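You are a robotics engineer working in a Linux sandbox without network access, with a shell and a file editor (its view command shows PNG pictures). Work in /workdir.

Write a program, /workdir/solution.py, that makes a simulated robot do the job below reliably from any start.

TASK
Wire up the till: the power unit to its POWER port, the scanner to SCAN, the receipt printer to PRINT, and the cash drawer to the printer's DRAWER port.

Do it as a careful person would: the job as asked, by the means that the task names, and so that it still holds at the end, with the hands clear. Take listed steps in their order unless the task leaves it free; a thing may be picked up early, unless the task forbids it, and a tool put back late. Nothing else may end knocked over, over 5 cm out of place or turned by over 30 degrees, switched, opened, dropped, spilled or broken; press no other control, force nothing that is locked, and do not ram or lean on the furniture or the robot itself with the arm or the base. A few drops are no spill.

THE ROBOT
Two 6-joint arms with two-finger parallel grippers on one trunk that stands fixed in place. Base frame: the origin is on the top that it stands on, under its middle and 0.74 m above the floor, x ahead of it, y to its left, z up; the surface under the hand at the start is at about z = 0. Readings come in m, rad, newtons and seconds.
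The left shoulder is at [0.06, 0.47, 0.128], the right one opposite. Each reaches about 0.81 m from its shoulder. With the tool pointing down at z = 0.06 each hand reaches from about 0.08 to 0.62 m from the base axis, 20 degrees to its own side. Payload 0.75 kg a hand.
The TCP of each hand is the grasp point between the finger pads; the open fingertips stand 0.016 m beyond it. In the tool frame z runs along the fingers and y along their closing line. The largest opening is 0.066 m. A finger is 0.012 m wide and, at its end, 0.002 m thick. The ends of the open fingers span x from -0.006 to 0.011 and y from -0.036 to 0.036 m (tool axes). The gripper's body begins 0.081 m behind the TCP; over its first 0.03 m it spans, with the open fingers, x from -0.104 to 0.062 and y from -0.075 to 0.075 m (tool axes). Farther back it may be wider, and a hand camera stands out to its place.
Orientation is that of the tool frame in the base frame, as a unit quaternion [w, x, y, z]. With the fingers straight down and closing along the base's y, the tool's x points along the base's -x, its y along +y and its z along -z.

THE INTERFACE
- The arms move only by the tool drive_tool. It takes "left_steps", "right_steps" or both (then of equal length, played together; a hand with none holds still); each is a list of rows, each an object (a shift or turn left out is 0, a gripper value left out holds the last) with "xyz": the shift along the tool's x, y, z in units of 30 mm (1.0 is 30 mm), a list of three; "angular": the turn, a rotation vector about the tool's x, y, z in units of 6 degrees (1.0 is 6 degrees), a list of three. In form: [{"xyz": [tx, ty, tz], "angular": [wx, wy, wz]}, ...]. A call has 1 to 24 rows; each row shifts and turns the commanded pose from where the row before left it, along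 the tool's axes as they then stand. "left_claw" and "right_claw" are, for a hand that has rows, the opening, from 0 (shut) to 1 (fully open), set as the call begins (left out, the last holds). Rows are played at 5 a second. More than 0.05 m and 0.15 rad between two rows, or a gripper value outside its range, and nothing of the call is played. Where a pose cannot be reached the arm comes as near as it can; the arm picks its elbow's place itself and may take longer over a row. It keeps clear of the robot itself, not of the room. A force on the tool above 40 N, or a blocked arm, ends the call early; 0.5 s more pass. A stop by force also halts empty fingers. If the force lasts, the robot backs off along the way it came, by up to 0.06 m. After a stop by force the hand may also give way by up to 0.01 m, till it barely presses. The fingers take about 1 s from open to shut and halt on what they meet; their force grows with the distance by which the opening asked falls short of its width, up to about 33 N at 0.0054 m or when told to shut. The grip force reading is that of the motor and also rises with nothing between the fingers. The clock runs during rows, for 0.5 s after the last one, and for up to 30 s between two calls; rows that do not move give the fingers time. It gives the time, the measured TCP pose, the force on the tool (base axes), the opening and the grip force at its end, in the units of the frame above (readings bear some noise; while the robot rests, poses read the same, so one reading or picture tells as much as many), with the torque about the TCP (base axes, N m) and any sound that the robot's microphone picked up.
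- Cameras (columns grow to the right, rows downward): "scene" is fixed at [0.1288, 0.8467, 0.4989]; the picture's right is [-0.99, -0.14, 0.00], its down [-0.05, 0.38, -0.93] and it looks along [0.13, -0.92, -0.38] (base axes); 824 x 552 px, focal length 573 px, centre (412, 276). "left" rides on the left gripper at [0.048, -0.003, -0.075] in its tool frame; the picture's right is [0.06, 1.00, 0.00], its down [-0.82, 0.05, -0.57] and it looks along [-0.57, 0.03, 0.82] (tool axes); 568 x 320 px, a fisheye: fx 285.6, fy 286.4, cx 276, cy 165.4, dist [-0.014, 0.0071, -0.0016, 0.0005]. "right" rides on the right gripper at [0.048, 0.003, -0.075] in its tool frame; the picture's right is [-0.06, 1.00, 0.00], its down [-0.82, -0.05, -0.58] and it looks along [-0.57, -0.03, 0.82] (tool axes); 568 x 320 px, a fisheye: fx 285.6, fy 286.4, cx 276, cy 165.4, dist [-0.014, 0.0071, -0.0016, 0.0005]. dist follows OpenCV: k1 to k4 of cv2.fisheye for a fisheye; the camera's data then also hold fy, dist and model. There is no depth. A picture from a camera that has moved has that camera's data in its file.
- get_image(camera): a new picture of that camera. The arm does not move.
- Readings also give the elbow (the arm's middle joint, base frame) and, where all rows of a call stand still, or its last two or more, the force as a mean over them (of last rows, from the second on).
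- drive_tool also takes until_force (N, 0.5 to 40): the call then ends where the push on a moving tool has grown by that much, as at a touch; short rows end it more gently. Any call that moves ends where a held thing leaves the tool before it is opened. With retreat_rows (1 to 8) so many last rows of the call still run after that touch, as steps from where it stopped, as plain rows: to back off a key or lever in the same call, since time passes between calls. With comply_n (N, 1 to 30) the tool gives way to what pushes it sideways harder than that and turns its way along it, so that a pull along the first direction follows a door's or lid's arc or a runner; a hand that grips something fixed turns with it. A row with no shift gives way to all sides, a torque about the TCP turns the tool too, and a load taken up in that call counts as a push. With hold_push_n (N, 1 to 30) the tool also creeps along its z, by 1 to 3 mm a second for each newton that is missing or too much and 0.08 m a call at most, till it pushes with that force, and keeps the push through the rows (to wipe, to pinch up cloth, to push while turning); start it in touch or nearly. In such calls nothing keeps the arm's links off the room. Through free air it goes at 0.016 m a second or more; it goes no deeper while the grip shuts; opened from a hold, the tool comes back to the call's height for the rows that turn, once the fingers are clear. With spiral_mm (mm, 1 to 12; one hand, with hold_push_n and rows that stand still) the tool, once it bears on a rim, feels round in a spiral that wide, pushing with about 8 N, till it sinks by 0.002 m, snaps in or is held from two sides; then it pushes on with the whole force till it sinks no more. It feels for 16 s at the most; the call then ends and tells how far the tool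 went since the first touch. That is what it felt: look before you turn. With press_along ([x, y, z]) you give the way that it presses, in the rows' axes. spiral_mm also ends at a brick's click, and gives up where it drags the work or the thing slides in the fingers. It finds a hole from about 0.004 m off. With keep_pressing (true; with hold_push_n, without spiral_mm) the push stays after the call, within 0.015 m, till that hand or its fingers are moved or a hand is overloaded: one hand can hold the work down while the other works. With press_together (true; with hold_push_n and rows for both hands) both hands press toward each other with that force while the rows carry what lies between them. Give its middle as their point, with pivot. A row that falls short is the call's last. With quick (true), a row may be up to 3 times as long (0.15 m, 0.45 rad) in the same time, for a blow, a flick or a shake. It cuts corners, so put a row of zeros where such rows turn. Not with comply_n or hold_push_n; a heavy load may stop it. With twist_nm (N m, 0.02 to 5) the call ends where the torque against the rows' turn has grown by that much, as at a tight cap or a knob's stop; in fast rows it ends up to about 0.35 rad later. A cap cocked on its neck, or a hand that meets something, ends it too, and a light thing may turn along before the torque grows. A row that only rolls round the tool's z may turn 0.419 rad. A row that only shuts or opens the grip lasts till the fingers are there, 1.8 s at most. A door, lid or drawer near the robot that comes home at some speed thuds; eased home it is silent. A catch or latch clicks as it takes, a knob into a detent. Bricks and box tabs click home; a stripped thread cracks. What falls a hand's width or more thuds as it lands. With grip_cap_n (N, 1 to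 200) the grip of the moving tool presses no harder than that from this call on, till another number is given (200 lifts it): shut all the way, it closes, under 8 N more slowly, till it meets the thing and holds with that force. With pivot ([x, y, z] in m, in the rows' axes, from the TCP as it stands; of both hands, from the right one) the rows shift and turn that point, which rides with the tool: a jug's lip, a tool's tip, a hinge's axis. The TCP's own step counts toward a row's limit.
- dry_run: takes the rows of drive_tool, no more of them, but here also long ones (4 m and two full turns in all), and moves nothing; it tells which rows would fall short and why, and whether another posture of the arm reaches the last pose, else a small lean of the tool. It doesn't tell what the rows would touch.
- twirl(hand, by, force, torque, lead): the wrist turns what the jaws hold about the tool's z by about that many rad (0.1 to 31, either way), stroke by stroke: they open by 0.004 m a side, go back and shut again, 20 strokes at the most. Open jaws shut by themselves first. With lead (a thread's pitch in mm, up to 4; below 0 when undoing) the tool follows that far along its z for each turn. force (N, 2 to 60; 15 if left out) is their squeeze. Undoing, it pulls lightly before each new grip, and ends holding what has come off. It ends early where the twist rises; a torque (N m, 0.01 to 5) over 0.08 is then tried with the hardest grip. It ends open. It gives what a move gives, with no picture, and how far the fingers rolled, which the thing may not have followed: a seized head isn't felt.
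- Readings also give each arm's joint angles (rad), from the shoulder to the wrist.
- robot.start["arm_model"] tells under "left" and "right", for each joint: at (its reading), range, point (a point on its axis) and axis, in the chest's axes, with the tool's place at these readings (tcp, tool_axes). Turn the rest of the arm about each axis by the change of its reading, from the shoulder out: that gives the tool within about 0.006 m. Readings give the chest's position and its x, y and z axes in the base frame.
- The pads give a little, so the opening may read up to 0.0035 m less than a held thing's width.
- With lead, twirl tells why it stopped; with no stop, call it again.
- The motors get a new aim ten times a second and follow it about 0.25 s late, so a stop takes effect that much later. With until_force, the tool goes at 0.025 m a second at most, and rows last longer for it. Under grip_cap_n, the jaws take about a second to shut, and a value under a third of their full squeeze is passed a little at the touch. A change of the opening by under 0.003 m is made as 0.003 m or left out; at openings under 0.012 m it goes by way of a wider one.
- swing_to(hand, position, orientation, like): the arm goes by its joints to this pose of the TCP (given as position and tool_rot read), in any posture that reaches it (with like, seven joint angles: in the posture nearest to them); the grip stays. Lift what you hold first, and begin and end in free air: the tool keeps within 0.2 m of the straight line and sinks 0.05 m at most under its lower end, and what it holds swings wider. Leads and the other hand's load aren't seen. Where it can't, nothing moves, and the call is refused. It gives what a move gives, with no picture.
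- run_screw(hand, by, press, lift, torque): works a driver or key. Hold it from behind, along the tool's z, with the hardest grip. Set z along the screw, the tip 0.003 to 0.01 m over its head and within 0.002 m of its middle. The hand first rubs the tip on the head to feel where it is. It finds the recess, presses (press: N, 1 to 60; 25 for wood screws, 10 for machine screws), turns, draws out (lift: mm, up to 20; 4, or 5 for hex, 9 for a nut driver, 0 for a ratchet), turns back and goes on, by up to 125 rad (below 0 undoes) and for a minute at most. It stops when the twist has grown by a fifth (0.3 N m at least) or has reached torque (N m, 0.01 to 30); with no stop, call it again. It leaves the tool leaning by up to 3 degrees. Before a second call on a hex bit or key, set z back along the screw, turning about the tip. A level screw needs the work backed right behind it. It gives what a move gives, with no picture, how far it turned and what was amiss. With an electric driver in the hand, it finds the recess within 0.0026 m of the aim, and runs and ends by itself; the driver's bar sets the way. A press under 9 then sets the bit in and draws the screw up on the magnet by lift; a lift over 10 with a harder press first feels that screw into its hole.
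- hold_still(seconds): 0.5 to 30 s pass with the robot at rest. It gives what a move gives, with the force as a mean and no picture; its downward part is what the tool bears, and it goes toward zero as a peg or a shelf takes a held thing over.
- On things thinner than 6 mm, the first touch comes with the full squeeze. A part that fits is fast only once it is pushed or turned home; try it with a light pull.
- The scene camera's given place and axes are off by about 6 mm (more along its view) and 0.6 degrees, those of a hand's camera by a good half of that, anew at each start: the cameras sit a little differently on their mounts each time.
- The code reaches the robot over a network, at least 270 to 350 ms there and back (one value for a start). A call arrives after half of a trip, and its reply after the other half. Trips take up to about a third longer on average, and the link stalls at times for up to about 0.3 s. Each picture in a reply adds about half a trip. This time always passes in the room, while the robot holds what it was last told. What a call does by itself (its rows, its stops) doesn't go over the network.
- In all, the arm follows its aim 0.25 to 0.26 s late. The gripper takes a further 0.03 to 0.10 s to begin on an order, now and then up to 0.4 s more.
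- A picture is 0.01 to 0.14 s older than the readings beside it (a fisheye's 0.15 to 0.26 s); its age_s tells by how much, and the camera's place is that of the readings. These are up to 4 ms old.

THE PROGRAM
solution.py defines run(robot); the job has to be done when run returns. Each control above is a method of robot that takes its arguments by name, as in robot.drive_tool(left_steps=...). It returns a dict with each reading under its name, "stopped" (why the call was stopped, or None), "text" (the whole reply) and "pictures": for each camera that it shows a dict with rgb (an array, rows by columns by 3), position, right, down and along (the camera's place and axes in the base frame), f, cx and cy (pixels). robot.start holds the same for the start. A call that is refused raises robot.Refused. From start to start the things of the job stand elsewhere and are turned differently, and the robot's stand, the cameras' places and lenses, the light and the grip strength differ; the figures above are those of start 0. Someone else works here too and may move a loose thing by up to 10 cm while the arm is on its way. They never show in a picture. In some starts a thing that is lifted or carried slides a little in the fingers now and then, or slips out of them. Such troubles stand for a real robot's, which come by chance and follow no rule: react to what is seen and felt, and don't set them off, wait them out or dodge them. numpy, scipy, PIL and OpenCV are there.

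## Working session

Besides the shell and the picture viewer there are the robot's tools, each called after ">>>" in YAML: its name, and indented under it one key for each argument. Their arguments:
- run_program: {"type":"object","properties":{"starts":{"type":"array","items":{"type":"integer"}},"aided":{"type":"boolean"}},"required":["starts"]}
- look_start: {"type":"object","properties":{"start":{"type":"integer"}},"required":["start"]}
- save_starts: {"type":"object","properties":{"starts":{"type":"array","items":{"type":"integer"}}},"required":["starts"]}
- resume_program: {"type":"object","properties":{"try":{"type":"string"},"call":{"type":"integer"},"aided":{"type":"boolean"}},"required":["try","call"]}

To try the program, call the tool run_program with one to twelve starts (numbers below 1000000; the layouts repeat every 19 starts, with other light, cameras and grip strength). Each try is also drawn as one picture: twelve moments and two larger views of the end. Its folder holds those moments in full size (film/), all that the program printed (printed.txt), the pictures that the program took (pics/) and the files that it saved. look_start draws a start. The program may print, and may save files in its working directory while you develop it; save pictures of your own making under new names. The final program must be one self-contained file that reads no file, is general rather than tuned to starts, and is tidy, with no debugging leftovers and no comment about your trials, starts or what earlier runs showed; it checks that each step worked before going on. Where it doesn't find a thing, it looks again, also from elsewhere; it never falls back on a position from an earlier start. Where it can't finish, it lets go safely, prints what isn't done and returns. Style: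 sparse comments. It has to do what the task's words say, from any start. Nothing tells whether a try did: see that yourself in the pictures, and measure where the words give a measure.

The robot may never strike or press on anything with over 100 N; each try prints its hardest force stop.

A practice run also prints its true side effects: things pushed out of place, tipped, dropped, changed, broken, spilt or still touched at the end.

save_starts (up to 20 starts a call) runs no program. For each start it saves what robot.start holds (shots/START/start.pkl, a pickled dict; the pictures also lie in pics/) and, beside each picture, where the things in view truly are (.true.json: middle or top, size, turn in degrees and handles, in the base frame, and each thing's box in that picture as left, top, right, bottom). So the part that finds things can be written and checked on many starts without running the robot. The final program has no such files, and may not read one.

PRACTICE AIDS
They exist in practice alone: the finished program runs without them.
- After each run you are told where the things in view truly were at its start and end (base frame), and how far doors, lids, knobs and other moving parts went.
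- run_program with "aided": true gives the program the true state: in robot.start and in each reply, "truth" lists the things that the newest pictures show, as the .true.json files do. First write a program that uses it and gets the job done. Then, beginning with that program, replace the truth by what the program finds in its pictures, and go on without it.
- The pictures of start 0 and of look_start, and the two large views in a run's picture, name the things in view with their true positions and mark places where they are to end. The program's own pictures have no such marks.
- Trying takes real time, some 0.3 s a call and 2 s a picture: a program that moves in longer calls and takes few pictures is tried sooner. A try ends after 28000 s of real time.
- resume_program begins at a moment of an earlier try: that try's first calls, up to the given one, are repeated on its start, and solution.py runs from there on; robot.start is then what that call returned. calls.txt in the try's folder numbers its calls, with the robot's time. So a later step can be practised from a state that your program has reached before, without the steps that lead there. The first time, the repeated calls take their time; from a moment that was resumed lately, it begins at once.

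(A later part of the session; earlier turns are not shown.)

View /workdir/view/a.jpg

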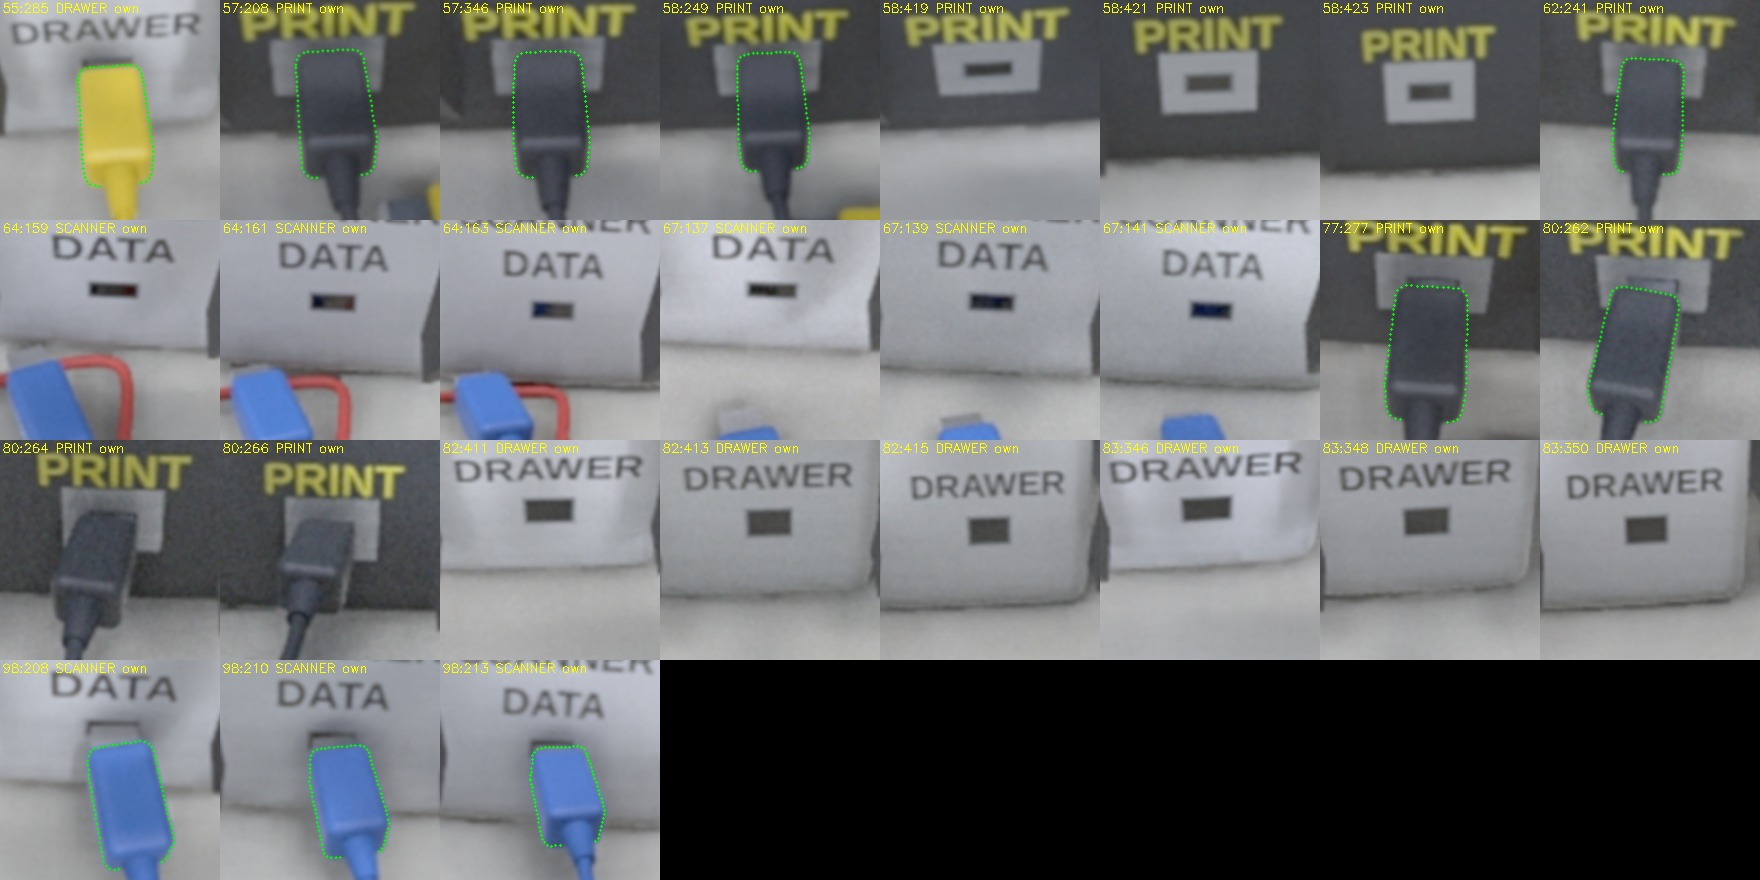

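```bash
cd /workdir; wc -l src/*.py; cat src/f_job.py
```

```text
   91 src/a_geom.py
  191 src/b_face.py
  251 src/c_plug.py
  125 src/d_arm.py
  240 src/e_rig.py
  599 src/f_job.py
 1497 total
# ---------------------------------------------------------------- the job
LEADS = (('red', 'OUT', 'POWER'), ('blue', 'SCANNER', 'SCAN'), ('black', 'PRINTER', 'PRINT'), ('yellow', 'LOCK', 'DRAWER'))
PINCH = np.array([0.004, 0, 0.011])
TETHER = 0.38
# What moving a plug aside, and pulling it free, cost on the scale of the grasps.
DETOUR, PULL = 5, 8.5
PATCH = [v.ravel() for v in np.meshgrid(*[np.linspace(-1, 1, 11)] * 2)]
HOME = {colour: length + 0.001 for colour, length in TIP.items()}


def grasp_pose(plug, along, skew, tilt, lean, gap, height):
    """The tool pinching a lying plug `along` from its middle, with the fingertips `height` over its underside."""
    M = tool_pose(0, 0, 0, heading(plug) + skew, tilt, lean)
    lowest = apply(M, [(0.0105, side * (gap / 2 + 0.001), 0.016) for side in (1, -1)])[:, 2].min()
    place = apply(plug, (along, 0, 0))
    z = max(place[2] - LYING, 0) + height - lowest
    M[:3, 3] = *(place - apply(M, PINCH))[:2], z
    return M


def squared(held):
    """A plug's pose in the tool once the pads have lined it up."""
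    x = held[:3, 0] * [1, 0, 1]
    x /= norm(x)
    return frame(np.c_[x, (0, 1, 0), np.cross(x, (0, 1, 0))], held[:3, 3] * [1, 0, 1])


class Job(Rig):

    def __init__(self, robot):
        super().__init__(robot)
        self.pictures = []
        self.tried = []
        self.home = set()
        self.random = np.random.default_rng(0)

    def seat(self, port, colour, depth=None):
        """The pose of a plug whose tip is `depth` inside a port, or fully home."""
        return self.port(port) @ shift((HOME[colour] if depth is None else depth) - TIP[colour] - BODY[0] / 2)

    # ---- finding

    def scan(self, arm, colour, expected=None):
        """Takes a picture and returns the loose plugs of a colour in it."""
        pic = self.look(arm)
        for port, each in self.seated.items():
            pic['free'] &= 1 - silhouette(pic, self.seat(port, each), 1.25 * BOX)
        pic['plugs'] = {c: find_plugs(pic, c, self.row[0, 3] - 0.003, expected if c == colour else None) for c in TIP}
        self.pictures.append(pic)
        return pic['plugs'][colour]

    def search(self, colour, y, wanted):
        """Looks over the counter, beginning round y, until so many loose plugs of a colour are seen."""
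        front, plugs = self.row[0, 3], []
        views = [(front - 0.10, y, 0.22, 0), (front - 0.2, y, 0.22, 0), (front - 0.10, y - 0.15, 0.2, 0),
                 (front - 0.10, y + 0.15, 0.2, 0), (0.1, y, 0.22, 0)]
        views += [(x, across, 0.17, yaw) for across in sorted(np.arange(-0.4, 0.45, 0.16), key=lambda v: abs(v - y))
                  for x, yaw in ((front - 0.08, 90 * np.sign(-across)), (0.16, 0), (front - 0.06, 0))]
        for x, across, z, yaw in views:
            across = np.clip(across, -0.36, 0.36) + self.random.uniform(-0.01, 0.01)
            arms = self.arms if across > 0 else self.arms[::-1]
            arm = next((a for a in arms for tilt, drop in ((0, 0), (0, 0.06), (15, 0.08))
                        if self.travel(a, tool_pose(x, across, z - drop, yaw, tilt))), None)
            if arm:
                for M in self.scan(arm, colour):
                    plugs = [P for P in plugs if norm(P[:3, 3] - M[:3, 3]) > 0.016] + [M]
            if len(plugs) >= wanted:
                break
        return plugs

    def hover(self, arm, place, distances):
        """Brings the camera over a place, facing along it if it can."""
        views = itertools.product((0, 15, 30), (0, 20, -20, 45, -45, 90, -90), distances)
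        return any(self.travel(arm, tool_pose(*place[:3, 3], heading(place) + turn, tilt) @ shift(z=-distance))
                   for tilt, turn, distance in sorted(views, key=lambda v: v[0] / 15 + abs(v[1]) / 25 + abs(v[2] - distances[0]) * 20))

    def inspect(self, arm, colour, plug):
        """Looks at a plug from close above and returns its pose."""
        if not self.hover(arm, plug, (0.09, 0.12)):
            raise Trouble('no close look at the plug')
        found = min(self.scan(arm, colour, plug), key=lambda M: norm(M[:3, 3] - plug[:3, 3]), default=None)
        if found is None or norm(found[:3, 3] - plug[:3, 3]) > 0.13:
            raise Trouble('the plug is not where it was seen')
        return found

    def sampler(self, measure):
        """A function that reads a measure of the latest pictures at points in the room."""
        layers = [(pic, inv(pic['camera']), measure(pic)) for pic in self.pictures[-4:]]

        def read(points):
            values = np.full(len(points), 0.1)
            for pic, to_camera, layer in layers:
                uv = project(pic, apply(to_camera, points))[None]
                seen = sample(pic['free'], uv, cv2.INTER_NEAREST)[0] > 0
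                values[seen] = sample(layer, uv)[0, seen]
            return values

        return read

    def crowding(self, plug, colour, whole_lead=False):
        """A function that tells how much of some points is covered by anything but this plug (or its lead)."""
        def others(pic):
            own = silhouette(pic, plug, 1.15 * BOX, BOX * (1, 0.5, 0.6) - (0.028, 0, 0.001)) | whole_lead
            nose = silhouette(pic, plug, BOX * (0.6, 1, 0.9) + (0.023, 0, 0))
            return np.max([lead_cover(pic, c) * (1 - (own * (c == colour) | nose * (c in (colour, 'black')))) for c in TIP], 0)

        read, neighbours = self.sampler(others), []
        for c, M in [(c, M) for pic in self.pictures[-4:] for c in TIP for M in pic['plugs'][c]]:
            if c != colour or norm(M[:3, 3] - plug[:3, 3]) > 0.016:
                neighbours = [P for P in neighbours if norm(P[:3, 3] - M[:3, 3]) > 0.014] + [M]

        def covered(points):
            values = read(points)
            for M in neighbours:
                x, y, _ = apply(inv(M), points).T
                values[(abs(x - 0.004) < 0.026) & (abs(y) < 0.009)] = 3
            return values.mean()

        return covered

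    def trace(self, colour, plug):
        """Follows the cable behind a plug: the length up to, and a level frame at, each place where it shows."""
        read = self.sampler(lambda pic: lead_cover(pic, colour))
        site = frame(rot(2, np.radians(heading(plug))), (*plug[:2, 3], CABLE)) @ shift(-0.03)
        piece = np.outer(np.linspace(-0.002, -0.016, 8), [1, 0, 0])
        for length in np.arange(0.04, 0.165, 0.01):
            bend = max(np.radians(np.arange(-30, 31, 5)), key=lambda a: read(apply(site @ frame(rot(2, a)), piece)).mean() - 0.2 * abs(a))
            site = site @ frame(rot(2, bend)) @ shift(-0.01)
            if read(apply(site, piece + (0.009, 0, 0))).mean() > 0.6:
                yield length, site

    # ---- planning

    def port_path(self, arm, colour, port, held, room=0.005):
        """The arm's joints in front of a port and at it, if it can put a plug in that it holds so."""
        path = [arm.joints_for(self.seat(port, colour, depth) @ inv(held)) for depth in (-0.022, HOME[colour])]
        if all(q is not None for q in path) and self.is_clear(arm, path, 0.028, room, 0.005):
            return path
        return None

    def carry_legs(self, arm, start, end):
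        """The legs of a low move between two tool poses that keeps off the devices, or None."""
        a, b = tool_numbers(start), tool_numbers(end)
        ways = itertools.product((0.06, 0.09, 0.04, 0.12, 0.02), (0.02, 0.045, 0.07, 0), (0.5, 0, 1))
        asked = 0
        for back, rise, late in sorted(ways, key=lambda way: abs(way[0] - 0.07) + 2 * (way[1] or 0.1) + 0.05 * abs(way[2] - 0.5)):
            x, z = self.row[0, 3] - back, max(a[2], b[2]) + rise
            over_a, over_b = np.r_[min(a[0], x), a[1], z, a[3:]], np.r_[min(b[0], x), b[1], z, b[3:]]
            turn = [] if late == 0.5 else [np.r_[over_b[:3], a[3:]] if late else np.r_[over_a[:3], b[3:]]]
            stops, legs = [a, over_a, *turn, over_b, b], []
            for A, B in zip(stops, stops[1:]):
                legs.append(arm.line(tool_pose(*A), tool_pose(*B), 0.014))
                if not self.is_clear(arm, legs[-1], 0.018, 0 if A is a else 0.004 if B is b or not rise else 0.01, -0.002):
                    break
            else:
                if self.accepts(arm, sum(legs, [])):
                    return legs
                asked += 1
                if asked == 4:
                    break
        return None

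    def wariness(self, grasp):
        """The cost of a grasp for being like ones that were tried before."""
        return sum(2 / (1 + norm(to_vector(inv(F) @ grasp) / np.repeat((0.008, 0.2), 3)) ** 2) for F in self.tried)

    def approach(self, arm, grasp, width):
        """The arm's joints on the way down to a grasp and up again, if it keeps clear."""
        path = [arm.joints_for(M) for M in (grasp @ shift(z=-0.045), grasp @ shift(z=-0.02), grasp, shift(z=0.03) @ grasp)]
        return path if all(q is not None for q in path) and self.is_clear(arm, path, width, 0.006, -1) else None

    def grasps(self, arm, colour, plug, port, covered):
        """Ways to take a plug, best first: (cost, tool pose, opening, joints). With no port, just to move it."""
        alongs = (-0.003, 0.001, -0.008) if port else (-0.003, 0.007, -0.009)
        tilts = (32, 24, 40, 16) if port else (20, 35, 5, -15)
        skews = (0, 12, -12, 24, -24) + (() if port else (38, -38))
        failed = sum(norm(F[:2, 3] - plug[:2, 3]) < 0.025 for F in self.tried)
        choices = []
        for along, skew in itertools.product(alongs, skews):
            width = 0.027 + 0.0003 * abs(skew)
            M, (x, y) = plug @ frame(rot(2, np.radians(skew)), (along, 0, 0)), PATCH
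            between = covered(apply(M, np.c_[0.012 * x + 0.003, 0.007 * y, 0 * x + 0.008]))
            beside = max(covered(apply(M, np.c_[0.008 * x - 0.001, side * width / 2 + 0.005 * y, 0 * x - 0.003])) for side in (1, -1))
            for tilt, lean in itertools.product(tilts, (0, 8, -8, 16, -16, 24, -24)):
                M = grasp_pose(plug, along, skew, tilt, lean, width, 0.0042 if beside > 0.1 else 0.002)
                cost = abs(along - alongs[0]) * 120 + abs(skew) / 14 + abs(lean) / 8 + abs(tilt - tilts[0]) / 12
                choices.append((cost + 7 * beside + 40 * between + 2 * failed + self.wariness(M), M, width))
        for cost, M, width in sorted(choices, key=lambda choice: choice[0]):
            path = self.approach(arm, M, width)
            if path and port:
                goal = self.port_path(arm, colour, port, squared(inv(M) @ plug))
                path = goal and abs(goal[0][5] - path[2][5]) < 3.6 and path + goal
            if path:
                yield cost, M, width, path

    def pinches(self, arm, colour, plug, covered):
        """Ways to take the cable behind a plug, best first: (length of cable, its frame, tool pose, opening)."""
        choices = []
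        for (length, site), skew in itertools.product(self.trace(colour, plug), (0, 20, -20, 40, -40, 55, -55)):
            width, (x, y) = 0.018 + 0.0002 * abs(skew), PATCH
            crowd = covered(apply(site @ frame(rot(2, np.radians(skew))), np.c_[0.01 * x, (width / 2 + 0.004) * y, 0 * x]))
            for tilt, lean in itertools.product((10, 25, -10, 35), (0, 8, -8, 16, -16)):
                M = grasp_pose(site, 0, skew, tilt, lean, width, -0.0005)
                cost = 20 * length + abs(skew) / 25 + abs(lean) / 6 + abs(tilt - 10) / 20 + 25 * crowd + 2 * self.wariness(M)
                choices.append((cost, length, site, M, width))
        for cost, length, site, M, width in sorted(choices, key=lambda choice: choice[0]):
            if self.approach(arm, M, width):
                note('pinch', cost, length, site[:3, 3] * 1000, heading(site), tool_numbers(M)[3:])
                yield length, site, M, width

    def best_grasp(self, arm, colour, plug, port, covered):
        """The best grasp that the arm can get to and go on from: (cost, tool pose, opening)."""
        for cost, M, width, path in itertools.islice(self.grasps(arm, colour, plug, port, covered), 60):
            if not self.accepts(arm, path) or not self.route(arm, M @ shift(z=-0.045), width):
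                continue
            end = self.seat(port, colour, -0.022) @ inv(squared(inv(M) @ plug)) if port else shift(-0.02, 0, 0.02) @ M
            if self.carry_legs(arm, shift(z=0.02) @ M, end):
                return cost, M, width
        return np.inf, None, None

    # ---- handling

    def grip(self, arm, grasp):
        """Goes down from above a grasp and closes the fingers. Returns where the tool then was."""
        self.pictures = []
        self.tried.append(grasp)
        self.glide(arm, grasp @ shift(z=-0.024))
        self.glide(arm, grasp @ shift(z=-0.009))
        for _ in range(2):
            self.creep(arm, (grasp - arm.tool())[:3, 3])
            note('descent', (arm.tool() - grasp)[:3, 3] * 1000, arm.force)
            if not 0.001 < arm.tool()[2, 3] - grasp[2, 3] < 0.0045:
                break
        reached = arm.tool()
        if norm((reached - grasp)[:3, 3]) > 0.0055 or reached[2, 3] - grasp[2, 3] > 0.0045:
            raise Trouble('the fingers did not get down')
        self.play(arm, [], 0, rest=5)
        note('gap', arm.gap)
        return reached

    def take(self, arm, plug, grasp):
        arm.held = squared(inv(self.grip(arm, grasp)) @ plug)
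        if arm.gap < 0.003:
            raise Trouble('the fingers missed the plug')

    def pick(self, arm, colour, plug, grasp, width):
        """Takes a lying plug and lifts it a little."""
        if not self.travel(arm, grasp @ shift(z=-0.045), width):
            raise Trouble('no way to the plug')
        seen, share = fit_lying(self.look(arm), colour, plug)
        moved = to_vector(inv(plug) @ seen)
        note('hover', moved * 1000, share)
        if share < 0.3 or norm(moved[:2]) > 0.007 or abs(moved[5]) > 0.2:
            self.tried.append(grasp)
            raise Trouble('the plug has moved')
        self.take(arm, seen, shift(*(seen - plug)[:2, 3]) @ grasp)
        self.glide(arm, shift(z=0.02) @ arm.tool())

    def refit_held(self, arm, colour, pic):
        """Measures how the plug sits in the fingers, where it may have slid. Returns how much of its outline fits."""
        if arm.gap < 0.012:
            raise Trouble('the plug has slipped')
        eye = arm.camera_in_tool()
        guess = inv(eye) @ arm.held
        M, count, _ = fit_outline(pic, guess, (0.001, 0.001, 0.001, 0.01, 0.02, 0.004), plug_outline, colour, (6, 4, 2, 2))
        fits = [fit_outline(pic, guess @ slide, (0.003, 0.001, 0.002, 0.03, 0.08, 0.01), plug_outline, colour, (10, 6, 3, 2, 2))
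                for slide in SLIDES]
        slid = max(fits, key=lambda fit: fit[1] - 1000 * norm((fit[0] - guess)[:3, 3]))
        note('held', False, arm.gap, 'wide', to_vector(inv(guess) @ slid[0]) * 1000, *slid[1:], 'near', to_vector(inv(guess) @ M) * 1000, count, 0)
< truncated lines 278-336 >
...nt readings."""
        in_tool = inv(arm.tool()) @ self.port(port) @ self.tip_pose(arm, colour, port)
        return lambda: inv(self.port(port)) @ arm.tool() @ in_tool

    def align(self, arm, colour, port, offset):
        """Brings the tip just before the hole and returns its tracker."""
        for depth in (-0.012, -0.005):
            tip = self.tracker(arm, colour, port)
            note('tip', to_vector(tip()) * 1000)
            move = self.port(port) @ shift(depth, *offset) @ inv(self.port(port) @ tip())
            self.glide(arm, move @ arm.tool(), step=0.003)
        tip = self.tracker(arm, colour, port)
        for attempt in range(6):
            note('tip', to_vector(tip()) * 1000)
            miss = np.r_[-0.001, offset] - tip()[:3, 3]
            if miss[0] < 0.002 and norm(miss[1:]) < 0.0007 + 0.0001 * attempt:
                break
            self.creep(arm, miss * (1, 0.7, 0.7), 0.02 * (miss[0] < 1.5 * norm(miss[1:])))
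        return tip

    def press(self, arm, colour, port, tip):
        """Pushes the plug along the port's axis, harder step by step, till it snaps in. Returns whether it is in."""
        aim, q, first = arm.aim, arm.q, tip()
        axes, rates = self.port(port)[:3, :3], arm.rates(arm.q)
        lever = (self.port(port) @ first - arm.tool())[:3, 3]
        load = rates.T @ np.r_[axes[:, 0], np.cross(lever, axes[:, 0])] / STIFFNESS
        roll, yaw = (np.linalg.solve(rates, np.r_[np.cross(lever, w), w]) for w in np.radians(axes.T[::2]))
        rocking = np.repeat([roll + yaw, -roll - yaw, yaw - roll, roll - yaw], 2, 0)
        # The shoulder gives way, and the arm counts as blocked if it lags by more.
        most = min(28, 0.118 / abs(load).max())
        depths, side, self.snapped = [first[0, 3]], np.zeros(3), False
        for force, rock in ((0, 0), (6, 0), (11, 0), (16, 0), (20, 0.7), (24, 1), (28, 1.5), (28, 2), (28, 2), (36, 2)):
            force = min(force, most * max(1, force / 28))
            reach = max(depths[-1], 0.004) - depths[0]
            goal = aim + np.linalg.solve(rates, np.r_[axes @ (side + (reach, 0, 0)), 0, 0, 0]) + force * load
            aims = [(arm.aim + goal) / 2] + (list(goal + rock * rocking) if rock else []) + [goal]
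            try:
                self.play(arm, aims)
            except Trouble:
                note('stop', force, tip()[:3, 3] * 1000, self.snapped)
                return self.snapped or tip()[0, 3] > 0.006
            now = tip()[:3, 3]
            note('press', force, now * 1000, arm.force, self.snapped)
            depths.append(now[0])
            if force < 1:
                first[1:3, 3] = now[1:]
            else:
                side[1:] -= 0.7 * (now - first[:3, 3])[1:]
            missed = (force > 10 and now[0] < 0.0033) or (force > 15 and now[0] < min(0.0055, depths[1] + 0.0012))
            if self.snapped or missed or -arm.force @ axes[:, 0] > 32 or now[0] > HOME[colour] + 0.004:
                break
        self.play(arm, list(np.linspace(arm.aim, arm.q + aim - q, 3)[1:]))
        return self.snapped or depths[-1] > 0.006

    def insert(self, arm, colour, port):
        """Puts the held plug into a port and lets go of it."""
        if self.port_path(arm, colour, port, arm.held, 0.004) is None:
            raise Trouble('the plug cannot be put in the way it is held')
        self.carry(arm, self.seat(port, colour, -0.022))
        for offset in np.array([(0, 0), (0, 0), (0, 1.5), (0, -1.5)]) / 1000:
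            tip = self.align(arm, colour, port, offset)
            if self.press(arm, colour, port, tip):
                return self.release(arm)
            self.glide(arm, shift(-0.022 - tip()[0, 3]) @ arm.tool())
        raise Trouble('the plug did not find the hole')

    def look_at_port(self, arm, colour, port):
        """Sees from above how far the plug in a port is short of home; None if there is no plug."""
        seat = self.seat(port, colour)
        for back, tilt in ((0.012, 12), (0.03, 25), (0.04, 35)):
            if self.travel(arm, shift(-back) @ tool_pose(*seat[:3, 3], 0, tilt) @ shift(z=-0.055), 0.04):
                pic = self.look(arm)
                fit = locate_camera(pic, inv(self.row) @ pic['camera'], 6, (0.002, 0.005))
                camera = self.row @ fit[0] if fit else pic['camera']
                fits = [fit_outline(pic, inv(camera) @ seat @ shift(-out), (0.003, 0.001, 0.0005, 0.01, 0.03, 0.03),
                                    plug_outline, colour, (6, 4, 3, 2)) for out in (0, 0.004, 0.008)]
                M, count, share = max(fits, key=lambda fit: fit[1])
                note('home', port, to_vector(inv(seat) @ camera @ M) * 1000, count, share)
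                if share > 0.45:
                    return -(inv(seat) @ camera @ M)[0, 3]
        return None

    def regrip(self, colour, port, plug):
        """Takes a plug that sticks in a port. Returns the arm that holds it, or None."""
        arms = sorted(self.arms, key=lambda arm: abs(arm.shoulder[1] - plug[1, 3]))
        for distance, arm, tilt in itertools.product((0.045, 0.028), arms, (32, 24, 40)):
            grasp = grasp_pose(plug, -0.003, 0, tilt, 0, 0.027, 0.002)
            if self.port_path(arm, colour, port, squared(inv(grasp) @ plug)) and self.travel(arm, grasp @ shift(z=-distance), 0.027):
                self.take(arm, plug, grasp)
                return arm
        return None

    def confirm(self, arm, colour, port):
        """Makes sure that the plug in a port is home; if it is not, takes it afresh and pushes again."""
        self.home.discard(port)
        self.seated.pop(port, None)
        for attempt in range(5):
            short = self.look_at_port(arm, colour, port)
            if short is None:
                break
            if short < 0.0022:
                self.home.add(port)
            else:
                arm = self.regrip(colour, port, self.seat(port, colour) @ shift(-short))
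            if port in self.home or arm is None:
                self.seated[port] = colour
                return
            if attempt < 4:
                self.press(arm, colour, port, self.tracker(arm, colour, port))
                self.release(arm)
        raise Trouble(f'no plug is home in {port}')

    def good_spots(self, colour, port, spots, covered):
        """Of some (cost, pose) for a plug, those from which it can be taken to its port, best first."""
        anchors = [self.seat(p, c)[:3, 3] for p, c in self.seated.items() if c == colour]
        patch = np.c_[0.028 * PATCH[0] + 0.003, 0.024 * PATCH[1], 0 * PATCH[0] - 0.004]
        spots = [(cost + 25 * covered(apply(M, patch)), M) for cost, M in spots
                 if M[0, 3] < self.row[0, 3] - 0.07 and all(norm(M[:3, 3] - a) < TETHER for a in anchors)]
        return (M for _, M in sorted(spots, key=lambda spot: spot[0]) if self.is_handy(colour, M, port))

    def move_aside(self, arm, colour, plug, port, grasp, width):
        """Lays a plug down where it can be taken for its port. Returns whether there was such a place."""
        held = squared(inv(grasp) @ plug)
        turns = np.array((0, 25, -25, -50, -90)) * np.sign(heading(plug))
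        spots = [(10 * np.hypot(x, y) + abs(turn) / 40, frame(rot(2, np.radians(heading(plug) + turn)), (*plug[:2, 3] + (x, y), LYING)))
                 for x, y, turn in itertools.product(np.arange(-0.09, 0.16, 0.03), np.arange(-0.18, 0.19, 0.03), turns)
                 if np.hypot(x, y) > 0.04]
        for spot in self.good_spots(colour, port, spots, self.crowding(plug, colour)):
            q = arm.joints_for(spot @ inv(held))
            if (q is not None and self.is_clear(arm, [q], width, 0.008, -1)
                    and self.carry_legs(arm, shift(z=0.02) @ grasp, shift(z=0.012) @ spot @ inv(held))):
                note('aside', spot[:3, 3] * 1000, heading(spot))
                self.pick(arm, colour, plug, grasp, width)
                self.carry(arm, shift(z=0.012) @ spot)
                self.let_go(arm)
                return True
        return False

    def pull_free(self, arm, colour, plug, port):
        """Draws a plug into the open by its cable. Returns whether there was a way to."""
        if self.hover(arm, plug @ shift(-0.08), (0.12, 0.15, 0.09)):
            self.scan(arm, colour)
        covered = self.crowding(plug, colour, whole_lead=True)
        for length, site, grasp, width in itertools.islice(self.pinches(arm, colour, plug, covered), 25):
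            x, y, _ = plug[:3, 3] - site[:3, 3]
            spots = [(12 * distance + abs(turn), frame(rot(2, np.arctan2(y, x) + turn), (*plug[:2, 3], LYING)) @ shift(-distance))
                     for turn in np.radians(np.arange(-60, 61, 15)) for distance in np.arange(0.05, 0.16, 0.02)]
            for spot in itertools.islice(self.good_spots(colour, port, spots, covered), 12):
                step = apply(spot, (-length, 0, 0))[:2] - site[:2, 3]
                path = arm.line(shift(z=0.008) @ grasp, shift(*step, 0.008) @ grasp, 0.01)
                if self.is_clear(arm, path, width, 0.005, 0) and self.accepts(arm, path) and self.travel(arm, grasp @ shift(z=-0.045), width):
                    note('pull', spot[:3, 3] * 1000, heading(spot))
                    self.grip(arm, grasp)
                    self.glide(arm, shift(z=0.008) @ grasp)
                    self.glide(arm, shift(*step, 0.008) @ grasp)
                    note('gap', arm.gap)
                    self.release(arm)
                    return True
        return False

    def is_handy(self, colour, plug, port):
        """Whether an arm could take a plug lying so with a plain grasp and put it into the port."""
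        for arm, tilt in itertools.product(self.arms, (32, 24)):
            grasp = grasp_pose(plug, -0.003, 0, tilt, 0, 0.027, 0.002)
            q = arm.joints_for(grasp)
            if q is not None and np.all(self.clearance(arm, q, 0.027) > (0.008, -1, 0.045)):
                if self.port_path(arm, colour, port, squared(inv(grasp) @ plug)):
                    return True
        return False

    def choose_end(self, colour, ports):
        """Finds the loose ends of a lead and picks the easiest: (arm, plug, port)."""
        ports = sorted(ports, key=lambda p: -PORTS[p][0])
        plugs = sorted(self.search(colour, np.mean([self.port(p)[1, 3] for p in ports]), len(ports)), key=lambda M: -M[1, 3])
        if not plugs:
            raise Trouble(f'no loose {colour} plug was found')
        if len(plugs) >= len(ports) == 2:
            pairs = [(plugs[0], ports[0]), (plugs[-1], ports[1])]
        else:
            pairs = [(M, ports[0 if heading(M) > 0 else -1]) for M in plugs]
        options = []
        for (plug, port), arm in itertools.product(pairs, self.arms):
            covered = self.crowding(plug, colour)
            cost = next(self.grasps(arm, colour, plug, port, covered), (np.inf,))[0]
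            if cost > DETOUR:
                cost = min(cost, DETOUR + next(self.grasps(arm, colour, plug, None, covered), (np.inf,))[0], PULL + 2)
            reach = norm(plug[:3, 3] - arm.shoulder) + 4 * abs(self.port(port)[1, 3] - arm.shoulder[1])
            # A lead that is pushed rather than pulled can roll its other plug over.
            pushed = max(norm((M - plug)[:2, 3]) - norm((M - self.port(port))[:2, 3]) for M, _ in pairs)
            options.append((cost + 2 * reach + 25 * max(pushed, 0), arm, plug, port))
        note('options', [(round(c, 1), a.name[0], M[:2, 3].round(3).tolist(), round(heading(M)), p) for c, a, M, p in options])
        return min(options, key=lambda option: option[0])[1:]

    def connect_end(self, colour, ports):
        """One attempt at one loose end of a lead; a plug that lies awkwardly is only moved into the open."""
        arm, plug, port = self.choose_end(colour, ports)
        plug = self.inspect(arm, colour, plug)
        covered = self.crowding(plug, colour)
        cost, grasp, width = self.best_grasp(arm, colour, plug, port, covered)
        note('grasp', colour, port, arm.name, plug[:3, 3] * 1000, heading(plug), cost, None if grasp is None else tool_numbers(grasp)[3:])
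        if cost > DETOUR:
            extra, *other = self.best_grasp(arm, colour, plug, None, covered)
            note('detour', extra)
            if min(cost, DETOUR + extra) > PULL and any(self.pull_free(a, colour, plug, port) for a in (arm, self.other(arm))):
                return
            if DETOUR + extra < cost and self.move_aside(arm, colour, plug, port, *other):
                return
        if grasp is None:
            raise Trouble('the plug cannot be taken')
        self.pick(arm, colour, plug, grasp, width)
        self.check_hold(arm, colour)
        try:
            self.insert(arm, colour, port)
        except Trouble as trouble:
            note('TROUBLE', trouble)
            self.recover()
        self.confirm(arm, colour, port)
        self.tried = []

    def connect(self, colour, *ports):
        self.tried = []
        for _ in range(12):
            missing = [p for p in ports if p not in self.seated]
            if not missing:
                return
            try:
                self.connect_end(colour, missing)
            except Trouble as trouble:
                note('TROUBLE', trouble)
                self.recover()

    def recover(self):
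        for arm in self.arms:
            if arm.held is not None or arm.tool()[2, 3] < 0.045:
                for step in (self.let_go, self.release):
                    try:
                        step(arm)
                        break
                    except Trouble:
                        continue

    def check_all(self):
        """Looks at every plug once more; those that have come out count as loose again."""
        for port in [port for port in PORTS if port in self.seated]:
            try:
                self.confirm(self.left if self.port(port)[1, 3] > 0.04 else self.right, self.seated[port], port)
            except Trouble as trouble:
                note('TROUBLE', trouble)
                self.recover()


def run(robot):
    job = Job(robot)
    try:
        for arm in (job.right, job.left):
            job.calibrate(arm)
        note('calib', job.row[:3, 3] * 1000, [(a.errors * 1000).round() for a in job.arms], [a.eye for a in job.arms])
        for _ in range(3):
            for lead in LEADS:
                job.connect(*lead)
            job.check_all()
            if len(job.home) == len(PORTS):
                break
    except Trouble as trouble:
        print('Stopped:', trouble)
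    for arm in job.arms:
        try:
            job.park(arm)
        except Trouble as trouble:
            print(f'The {arm.name} arm is not parked: {trouble}')
    missing = [port for _, *ports in LEADS for port in ports if port not in job.home]
    print('Not plugged in: ' + ', '.join(missing) if missing else 'All four leads are plugged in.')
```

```bash
cd /workdir; cat src/c_plug.py
```

```text
# ---------------------------------------------------------------- plugs
# Plug frame: origin in the middle of the body, x towards the tip, z up.
BODY, ROUNDING = np.array([0.030, 0.017, 0.015]), 0.003
TIP = {'red': 0.010, 'blue': 0.010, 'black': 0.010, 'yellow': 0.014}
LYING, CABLE = BODY[2] / 2, 0.002
HULL = np.array([np.array(corner) * (BODY / 2 - ROUNDING + ROUNDING * (rot(2, a) @ rot(1, -b))[:, 0])
                 for corner in itertools.product((1, -1), repeat=3)
                 for a, b in itertools.product(np.linspace(0, np.pi / 2, 5), repeat=2)])
BOX = HULL[::6]
STEM = BOX * (0.6, 0.3, 0.33) - (0.022, 0, 0)
NOSE = BOX * (0.4, 0.85, 0.5) + (0.02, 0, 0)
SLIDES = [frame(rot(1, pitch), (x / 1000, 0, z / 1000))
          for x, z in ((0, 0), (5, 0), (-5, 0), (0, 3), (0, 6), (0, -3)) for pitch in (0, 0.25, -0.25)]


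def likeness(rgb, colour):
    """From 0 to 1, in a picture balanced so that the counter is grey at 170."""
    r, g, b = np.moveaxis(rgb + 4.0, -1, 0)
    total = r + g + b
    if colour == 'red':
        return np.clip(((r - np.maximum(g, b)) / total - 0.05) / 0.13, 0, 1)
    if colour == 'yellow':
        return np.clip(((np.minimum(r, g) - b) / total - 0.06) / 0.11, 0, 1)
    if colour == 'blue':
        return np.clip(((b - r) / total - 0.09) / 0.13, 0, 1)
    return np.clip(np.log(480 / total) / 1.5, 0, 1) * np.clip(2.5 - np.ptp(rgb, axis=-1) / (total / 3 + 30) / 0.2, 0, 1)


def silhouette(pic, M, *solids):
    """The pixels that convex solids cover, given in the frame M."""
    mask = np.zeros(pic['gray'].shape, 'u1')
    for points in solids:
        X = apply(inv(pic['camera']) @ M, points)
        if X[:, 2].min() > 0.02:
            cv2.fillConvexPoly(mask, cv2.convexHull(project(pic, X).round().astype('i4')), 1)
    return mask


def lead_cover(pic, colour):
    """How far each pixel shows a lead of this colour; shadows and tints do not count."""
    return np.clip((likeness(pic['balanced'], colour).astype('f4') - 0.55) / 0.2, 0, 1)


def finger_outline(side, gap):
    """Corners of a finger as the hand's camera sees it, in tool axes."""
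    corners = np.array([(-22.4, 5.3, -45), (-0.6, -0.7, 15), (9.5, -0.6, 15), (20.9, 25.3, -42)]) / 1000
    return (corners + [0, gap / 2, 0]) * [1, side, 1]


def finger_mask(pic, camera_in_tool, gap):
    v, u = np.indices(pic['gray'].shape)
    mask = (np.hypot(u - pic['cx'], v - pic['cy']) > 1.07 * pic['f']).astype('u1')
    for side in (1, -1):
        root = np.array([(0.0183, gap / 2 + 0.0194, -0.029), (0.027, gap / 2 + 0.032, -0.045), (0.03, 0.1, -0.06), (-0.04, 0.1, -0.1)])
        corners = np.vstack([finger_outline(side, gap)[:3], root * [1, side, 1]])
        border = np.vstack([np.linspace(a, b, 12) for a, b in zip(corners, np.roll(corners, -1, 0))])
        cv2.fillPoly(mask, [project(pic, apply(inv(camera_in_tool), border)).round().astype('i4')], 1)
    return cv2.dilate(mask, np.ones((5, 5), 'u1'))


def with_normals(pic, M, points, tangents):
    uv = project(pic, apply(M, points))
    t = project(pic, apply(M, points + 0.05 * tangents)) - uv
    return uv, t[:, ::-1] * [1, -1] / (norm(t, axis=1, keepdims=True) + 1e-12)


def plug_outline(pic, M, hull=HULL, step=0.0012):
    """Points on the silhouette of a plug at M in the camera's frame, their pixels and outward normals."""
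    distance = norm(M[:3, 3])
    view = M[:3, 3] / distance
    across = np.cross([0, 1, 0], view)
    X = apply(M, hull)
    flat = X @ np.c_[across, np.cross(view, across)] / norm(across) / (X @ view)[:, None] * distance
    ring = cv2.convexHull(flat.astype('f4'), returnPoints=False)[:, 0]
    ring = np.r_[ring, ring[0]]
    length = np.r_[0, np.cumsum(norm(np.diff(flat[ring], axis=0), axis=1))]
    before, points, after = (np.stack([np.interp((np.arange(0, length[-1], step) + d) % length[-1], length, v)
                                       for v in hull[ring].T], -1) for d in (-step / 3, 0, step / 3))
    uv, normals = with_normals(pic, M, points, after - before)
    normals *= np.sign(((uv - uv.mean(0)) * normals).sum(1))[:, None]
    stem = project(pic, apply(M, np.outer(np.linspace(-0.014, -0.045, 14), [1, 0, 0])))
    keep = norm(uv[:, None] - stem, axis=-1).min(1) > 0.0048 * pic['f'] / distance
    keep &= (sample(pic['free'], uv[None], cv2.INTER_NEAREST)[0] > 0)
    return points[keep], uv[keep], normals[keep]


def find_edges(image, uv, normals, reach, colour):
    """Where the colour ends along each normal, and how surely."""
    t = np.arange(-reach - 3, reach + 3.01, 0.5)
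    along = normals[:, ::-1] * [-1, 1]
    profile = sum(sample(image, (uv + k * along)[:, None] + t[:, None] * normals[:, None]) for k in (-1, 0, 1)) / 3
    like = likeness(profile, colour)
    score = (norm(profile[:, 8:-4] - profile[:, 4:-8], axis=-1) * like[:, 2:-10]
             * np.clip(like[:, 2:-10] - like[:, 10:-2], 0, 1) * np.exp(-0.5 * (t[6:-6] / (reach + 1)) ** 2))
    i, k = np.arange(len(uv)), score.argmax(1)
    window = profile[i[:, None], k[:, None] + np.arange(2, 11)]
    step = window[:, 0] - window[:, -1]
    contrast = norm(step, axis=1)
    inside = np.clip(np.einsum('nkc,nc->nk', window - window[:, -1:], step) / (contrast[:, None] ** 2 + 1e-6), 0, 1)
    edges = uv + (t[k + 2] + 0.5 * (inside.sum(1) - 0.5))[:, None] * normals
    return edges, (score[i, k] > 5) * np.clip(contrast / 50, 0, 1)


def fit_outline(pic, guess, sigma, outline, colour, reaches):
    """Moves a thing (pose in the camera's frame) onto its edges: (pose, length of the outline that fits, share)."""
    prior, v = np.array(sigma, float) ** -2, np.zeros(6)
    for reach in reaches:
        points, uv, normals = outline(pic, guess @ from_vector(v))
        if len(points) < 8:
            return guess, 0, 0.0
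        edges, sure = find_edges(pic['balanced'], uv, normals, reach, colour)

        def misses(v):
            return ((project(pic, apply(guess @ from_vector(v), points)) - edges) * normals).sum(1)

        for _ in range(3):
            r, J = jacobian(misses, v)
            w = sure / (1 + (r / (0.3 * reach)) ** 2) ** 2 / (0.4 * reach) ** 2
            v = v - np.linalg.solve(J.T * w @ J + np.diag(prior), J.T * w @ r + prior * v)
    good = (abs(misses(v)) < 1) & (sure > 0.2)
    return guess @ from_vector(v), int(good.sum()), good.mean()


def judge_held(pic, M, colour):
    """How many points of a held plug's outline the picture bears out, and how many it contradicts."""
    points, uv, normals = plug_outline(pic, M)
    if len(points) < 8:
        return 0, 0
    (near, sure), (far, seen) = (find_edges(pic['balanced'], uv, normals, reach, colour) for reach in (2, 9))
    good = (abs(((near - uv) * normals).sum(1)) < 1) & (sure > 0.2)
    # The front edge can merge with the hole or a dark housing behind it.
    merged = np.where(seen > 0.2, (((far - uv) * normals).sum(1) > 0) & (points[:, 0] > 0), colour == 'black')
    return int(good.sum()), int(np.sum(~good & ~merged))


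def fit_held(pic, colour, guess):
    """A plug in the fingers that may have slid from `guess` (camera frame): its pose and how well that fits."""
    M = fit_outline(pic, guess, (0.001, 0.001, 0.001, 0.01, 0.02, 0.004), plug_outline, colour, (6, 4, 2, 2))[0]
    good, bad = judge_held(pic, M, colour)
    fits = [(good - bad + 3, M, good - bad)]
    for slide in SLIDES if bad > 3 or good < 15 else ():
        M = fit_outline(pic, guess @ slide, (0.003, 0.001, 0.002, 0.03, 0.08, 0.01), plug_outline, colour, (10, 6, 3, 2, 2))[0]
        support, slid = np.subtract(*judge_held(pic, M, colour)), to_vector(inv(guess) @ M)
        fits.append((support - 1000 * norm(slid[:3]) - 10 * abs(slid[4]), M, support))
    return max(fits, key=lambda fit: fit[0])[1:]


def fit_plugged(pic, colour, seat):
    """The pose of a plug that is home at `seat` (camera frame) or hangs part way out; None if there is none."""
    mouth = shift(BODY[0] / 2 + 0.004)
    straight = [shift(-out) for out in (0, 0.004, 0.008)]
    askew = [shift(-out) @ mouth @ frame(rot(2, yaw) @ rot(1, droop)) @ inv(mouth)
             for out, yaw, droop in itertools.product((0.005, 0.009), (0, 0.15, -0.15), (0, -0.2))]
    for starts, sigma, least in ((straight, (0.003, 0.001, 0.0005, 0.01, 0.03, 0.03), 0.45),
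                                 (askew, (0.003, 0.002, 0.001, 0.05, 0.08, 0.08), 0.55)):
        fits = [fit_outline(pic, seat @ start, sigma, plug_outline, colour, (6, 4, 3, 2)) for start in starts]
        M, count, share = max(fits, key=lambda fit: fit[1])
        note('home', starts is askew, to_vector(inv(seat) @ M) * 1000, count, share)
        if share > least:
            return M
    return None


def from_above(pic, xs, ys, z):
    """Pixels of a level grid, and which of them the camera sees well."""
    X, Y = np.meshgrid(xs, ys, indexing='ij')
    points = np.stack([X, Y, np.full_like(X, z)], -1)
    uv = project(pic, apply(inv(pic['camera']), points))
    distance = norm(points - pic['camera'][:3, 3], axis=-1)
    return uv, (sample(pic['free'], uv, cv2.INTER_NEAREST) > 0) & (distance < min(0.5, 2.6 * pic['camera'][2, 3]))


def stem_contrast(pic, like, M):
    """How clearly the strain relief stands out behind a plug at M; None if it is hidden."""
    X = inv(pic['camera']) @ M
    axis = apply(X, np.outer(np.linspace(-0.020, -0.030, 8), [1, 0, 0]))
    across = np.cross(X[:3, 0], X[:3, 3])
    uv = project(pic, axis + np.array([0, -0.0058, 0.0058])[:, None, None] * across / norm(across))
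    seen = sample(pic['free'], uv, cv2.INTER_NEAREST).all(0)
    middle, left, right = sample(like, uv)[:, seen]
    return np.mean(middle - 0.7 * np.minimum(left, right) - 0.3 * np.maximum(left, right)) if seen.sum() > 2 else None


def best_cover(pic, like, place):
    """The lying plug near `place` whose body and strain relief cover the colour best: (overlap, pose)."""
    to_camera = inv(pic['camera'])
    centre = apply(to_camera, place)
    pixel = norm(centre) / pic['f']
    half, play = int(0.036 / pixel), int(0.008 / pixel)
    corner = project(pic, centre).round() - half
    grid = corner - play + np.stack(np.meshgrid(*[np.arange(2 * (half + play) + 1)] * 2), -1)
    free = sample(pic['free'], grid, cv2.INTER_NEAREST).astype('f4')
    seen = sample(like, grid, cv2.INTER_NEAREST) * free
    tries = []
    for angle in np.radians(np.arange(0, 360, 10)):
        M = frame(rot(2, angle), place)
        body, stem, tip = parts = np.zeros((3, 2 * half + 1, 2 * half + 1), 'u1')
        for part, points in zip(parts, (BOX, STEM, NOSE)):
            uv = project(pic, apply(to_camera @ M, points)) - corner
            cv2.fillConvexPoly(part, cv2.convexHull((16 * uv).astype('i4')), 1, 8, 4)
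        wide = int(0.004 / pixel) * 2 + 1
        rim = cv2.dilate(body, np.ones((wide, wide), 'u1')) > (body | stem | tip)
        inside, tail, outside = (np.divide(*(cv2.matchTemplate(image, part.astype('f4'), cv2.TM_CCORR) + floor for image, floor
                                             in ((seen, 0), (free, 0.1 * part.sum() + 1)))) for part in (body, stem > body, rim))
        score = inside + 0.4 * tail - outside
        r, c = np.unravel_index(score.argmax(), score.shape)
        tries.append((score[r, c], M, (c - play, r - play)))
    overlap, M, offset = max(tries, key=lambda t: t[0])
    rates = jacobian(lambda v: project(pic, apply(to_camera, place + np.r_[v, 0])), np.zeros(2))[1]
    return overlap, shift(*np.linalg.solve(rates, offset)) @ M


def fit_lying(pic, colour, guess):
    """A plug that lies flat, askew on a cable or on its side about at `guess`: its pose, and the share of its outline that fits."""
    fits = []
    for on_side, roll in ((0, 0), (1, 0), (0, 0.3), (0, -0.3)):
        start = frame(rot(2, np.radians(heading(guess))) @ rot(0, roll), (*guess[:2, 3], BODY[2 - on_side] / 2 + 0.01 * abs(roll)))
        outline = functools.partial(plug_outline, hull=HULL[:, (0, 1 + on_side, 2 - on_side)])
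        sigma = (0.004, 0.004, 0.002, 0.2, 0.15, 0.2) if roll else (0.004, 0.004, 0.002, 0.03, 0.05, 0.2)
        M, count, share = fit_outline(pic, inv(pic['camera']) @ start, sigma, outline, colour, (5, 3, 2, 2))
        fits.append((pic['camera'] @ M, share * min(1, count / 35) - 0.15 * bool(fits)))
        if fits[0][1] > 0.85:
            break
    return max(fits, key=lambda fit: fit[1])


def find_plugs(pic, colour, front, expected=None):
    """The plugs of a colour that lie in view before the devices; an expected one may be less distinct."""
    xs, ys = np.arange(-0.06, front, 0.0015), np.arange(-0.62, 0.62, 0.0015)
    like = likeness(pic['balanced'], colour).astype('f4')
    uv, seen = from_above(pic, xs, ys, LYING)
    places, plugs = [], []
    for level in (0.75, 0.6, 0.42) if colour == 'black' else (0.5,):
        depth = 0.0015 * cv2.distanceTransform(((sample(like, uv) > level) & seen).astype('u1'), cv2.DIST_L2, 5)
        count, labels, stats, middles = cv2.connectedComponentsWithStats((depth > 0.0058).astype('u1'))
        places += [np.array([xs[0] + 0.0015 * middles[k, 1], ys[0] + 0.0015 * middles[k, 0], LYING]) for k in range(1, count)
                   if stats[k, 2:4].max() < 35 and depth[labels == k].max() < 0.018]
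    for k, place in enumerate(places + ([] if expected is None else [np.r_[expected[:2, 3], LYING]])):
        if any(norm(M[:3, 3] - place) < 0.014 for M in plugs):
            continue
        overlap, guess = best_cover(pic, like, place)
        if overlap < 0.35:
            continue
        M = fit_lying(pic, colour, guess)[0]
        M = max(M, M @ frame(rot(2, np.pi)), key=lambda P: stem_contrast(pic, like, P) or 0.2)
        M, share = fit_lying(pic, colour, M)
        stem = stem_contrast(pic, like, M)
        if share > (0.58 if k < len(places) else 0.4) and (stem or 0) > 0.28 and all(norm(P[:3, 3] - M[:3, 3]) > 0.014 for P in plugs):
            plugs.append(M)
    return plugs
```

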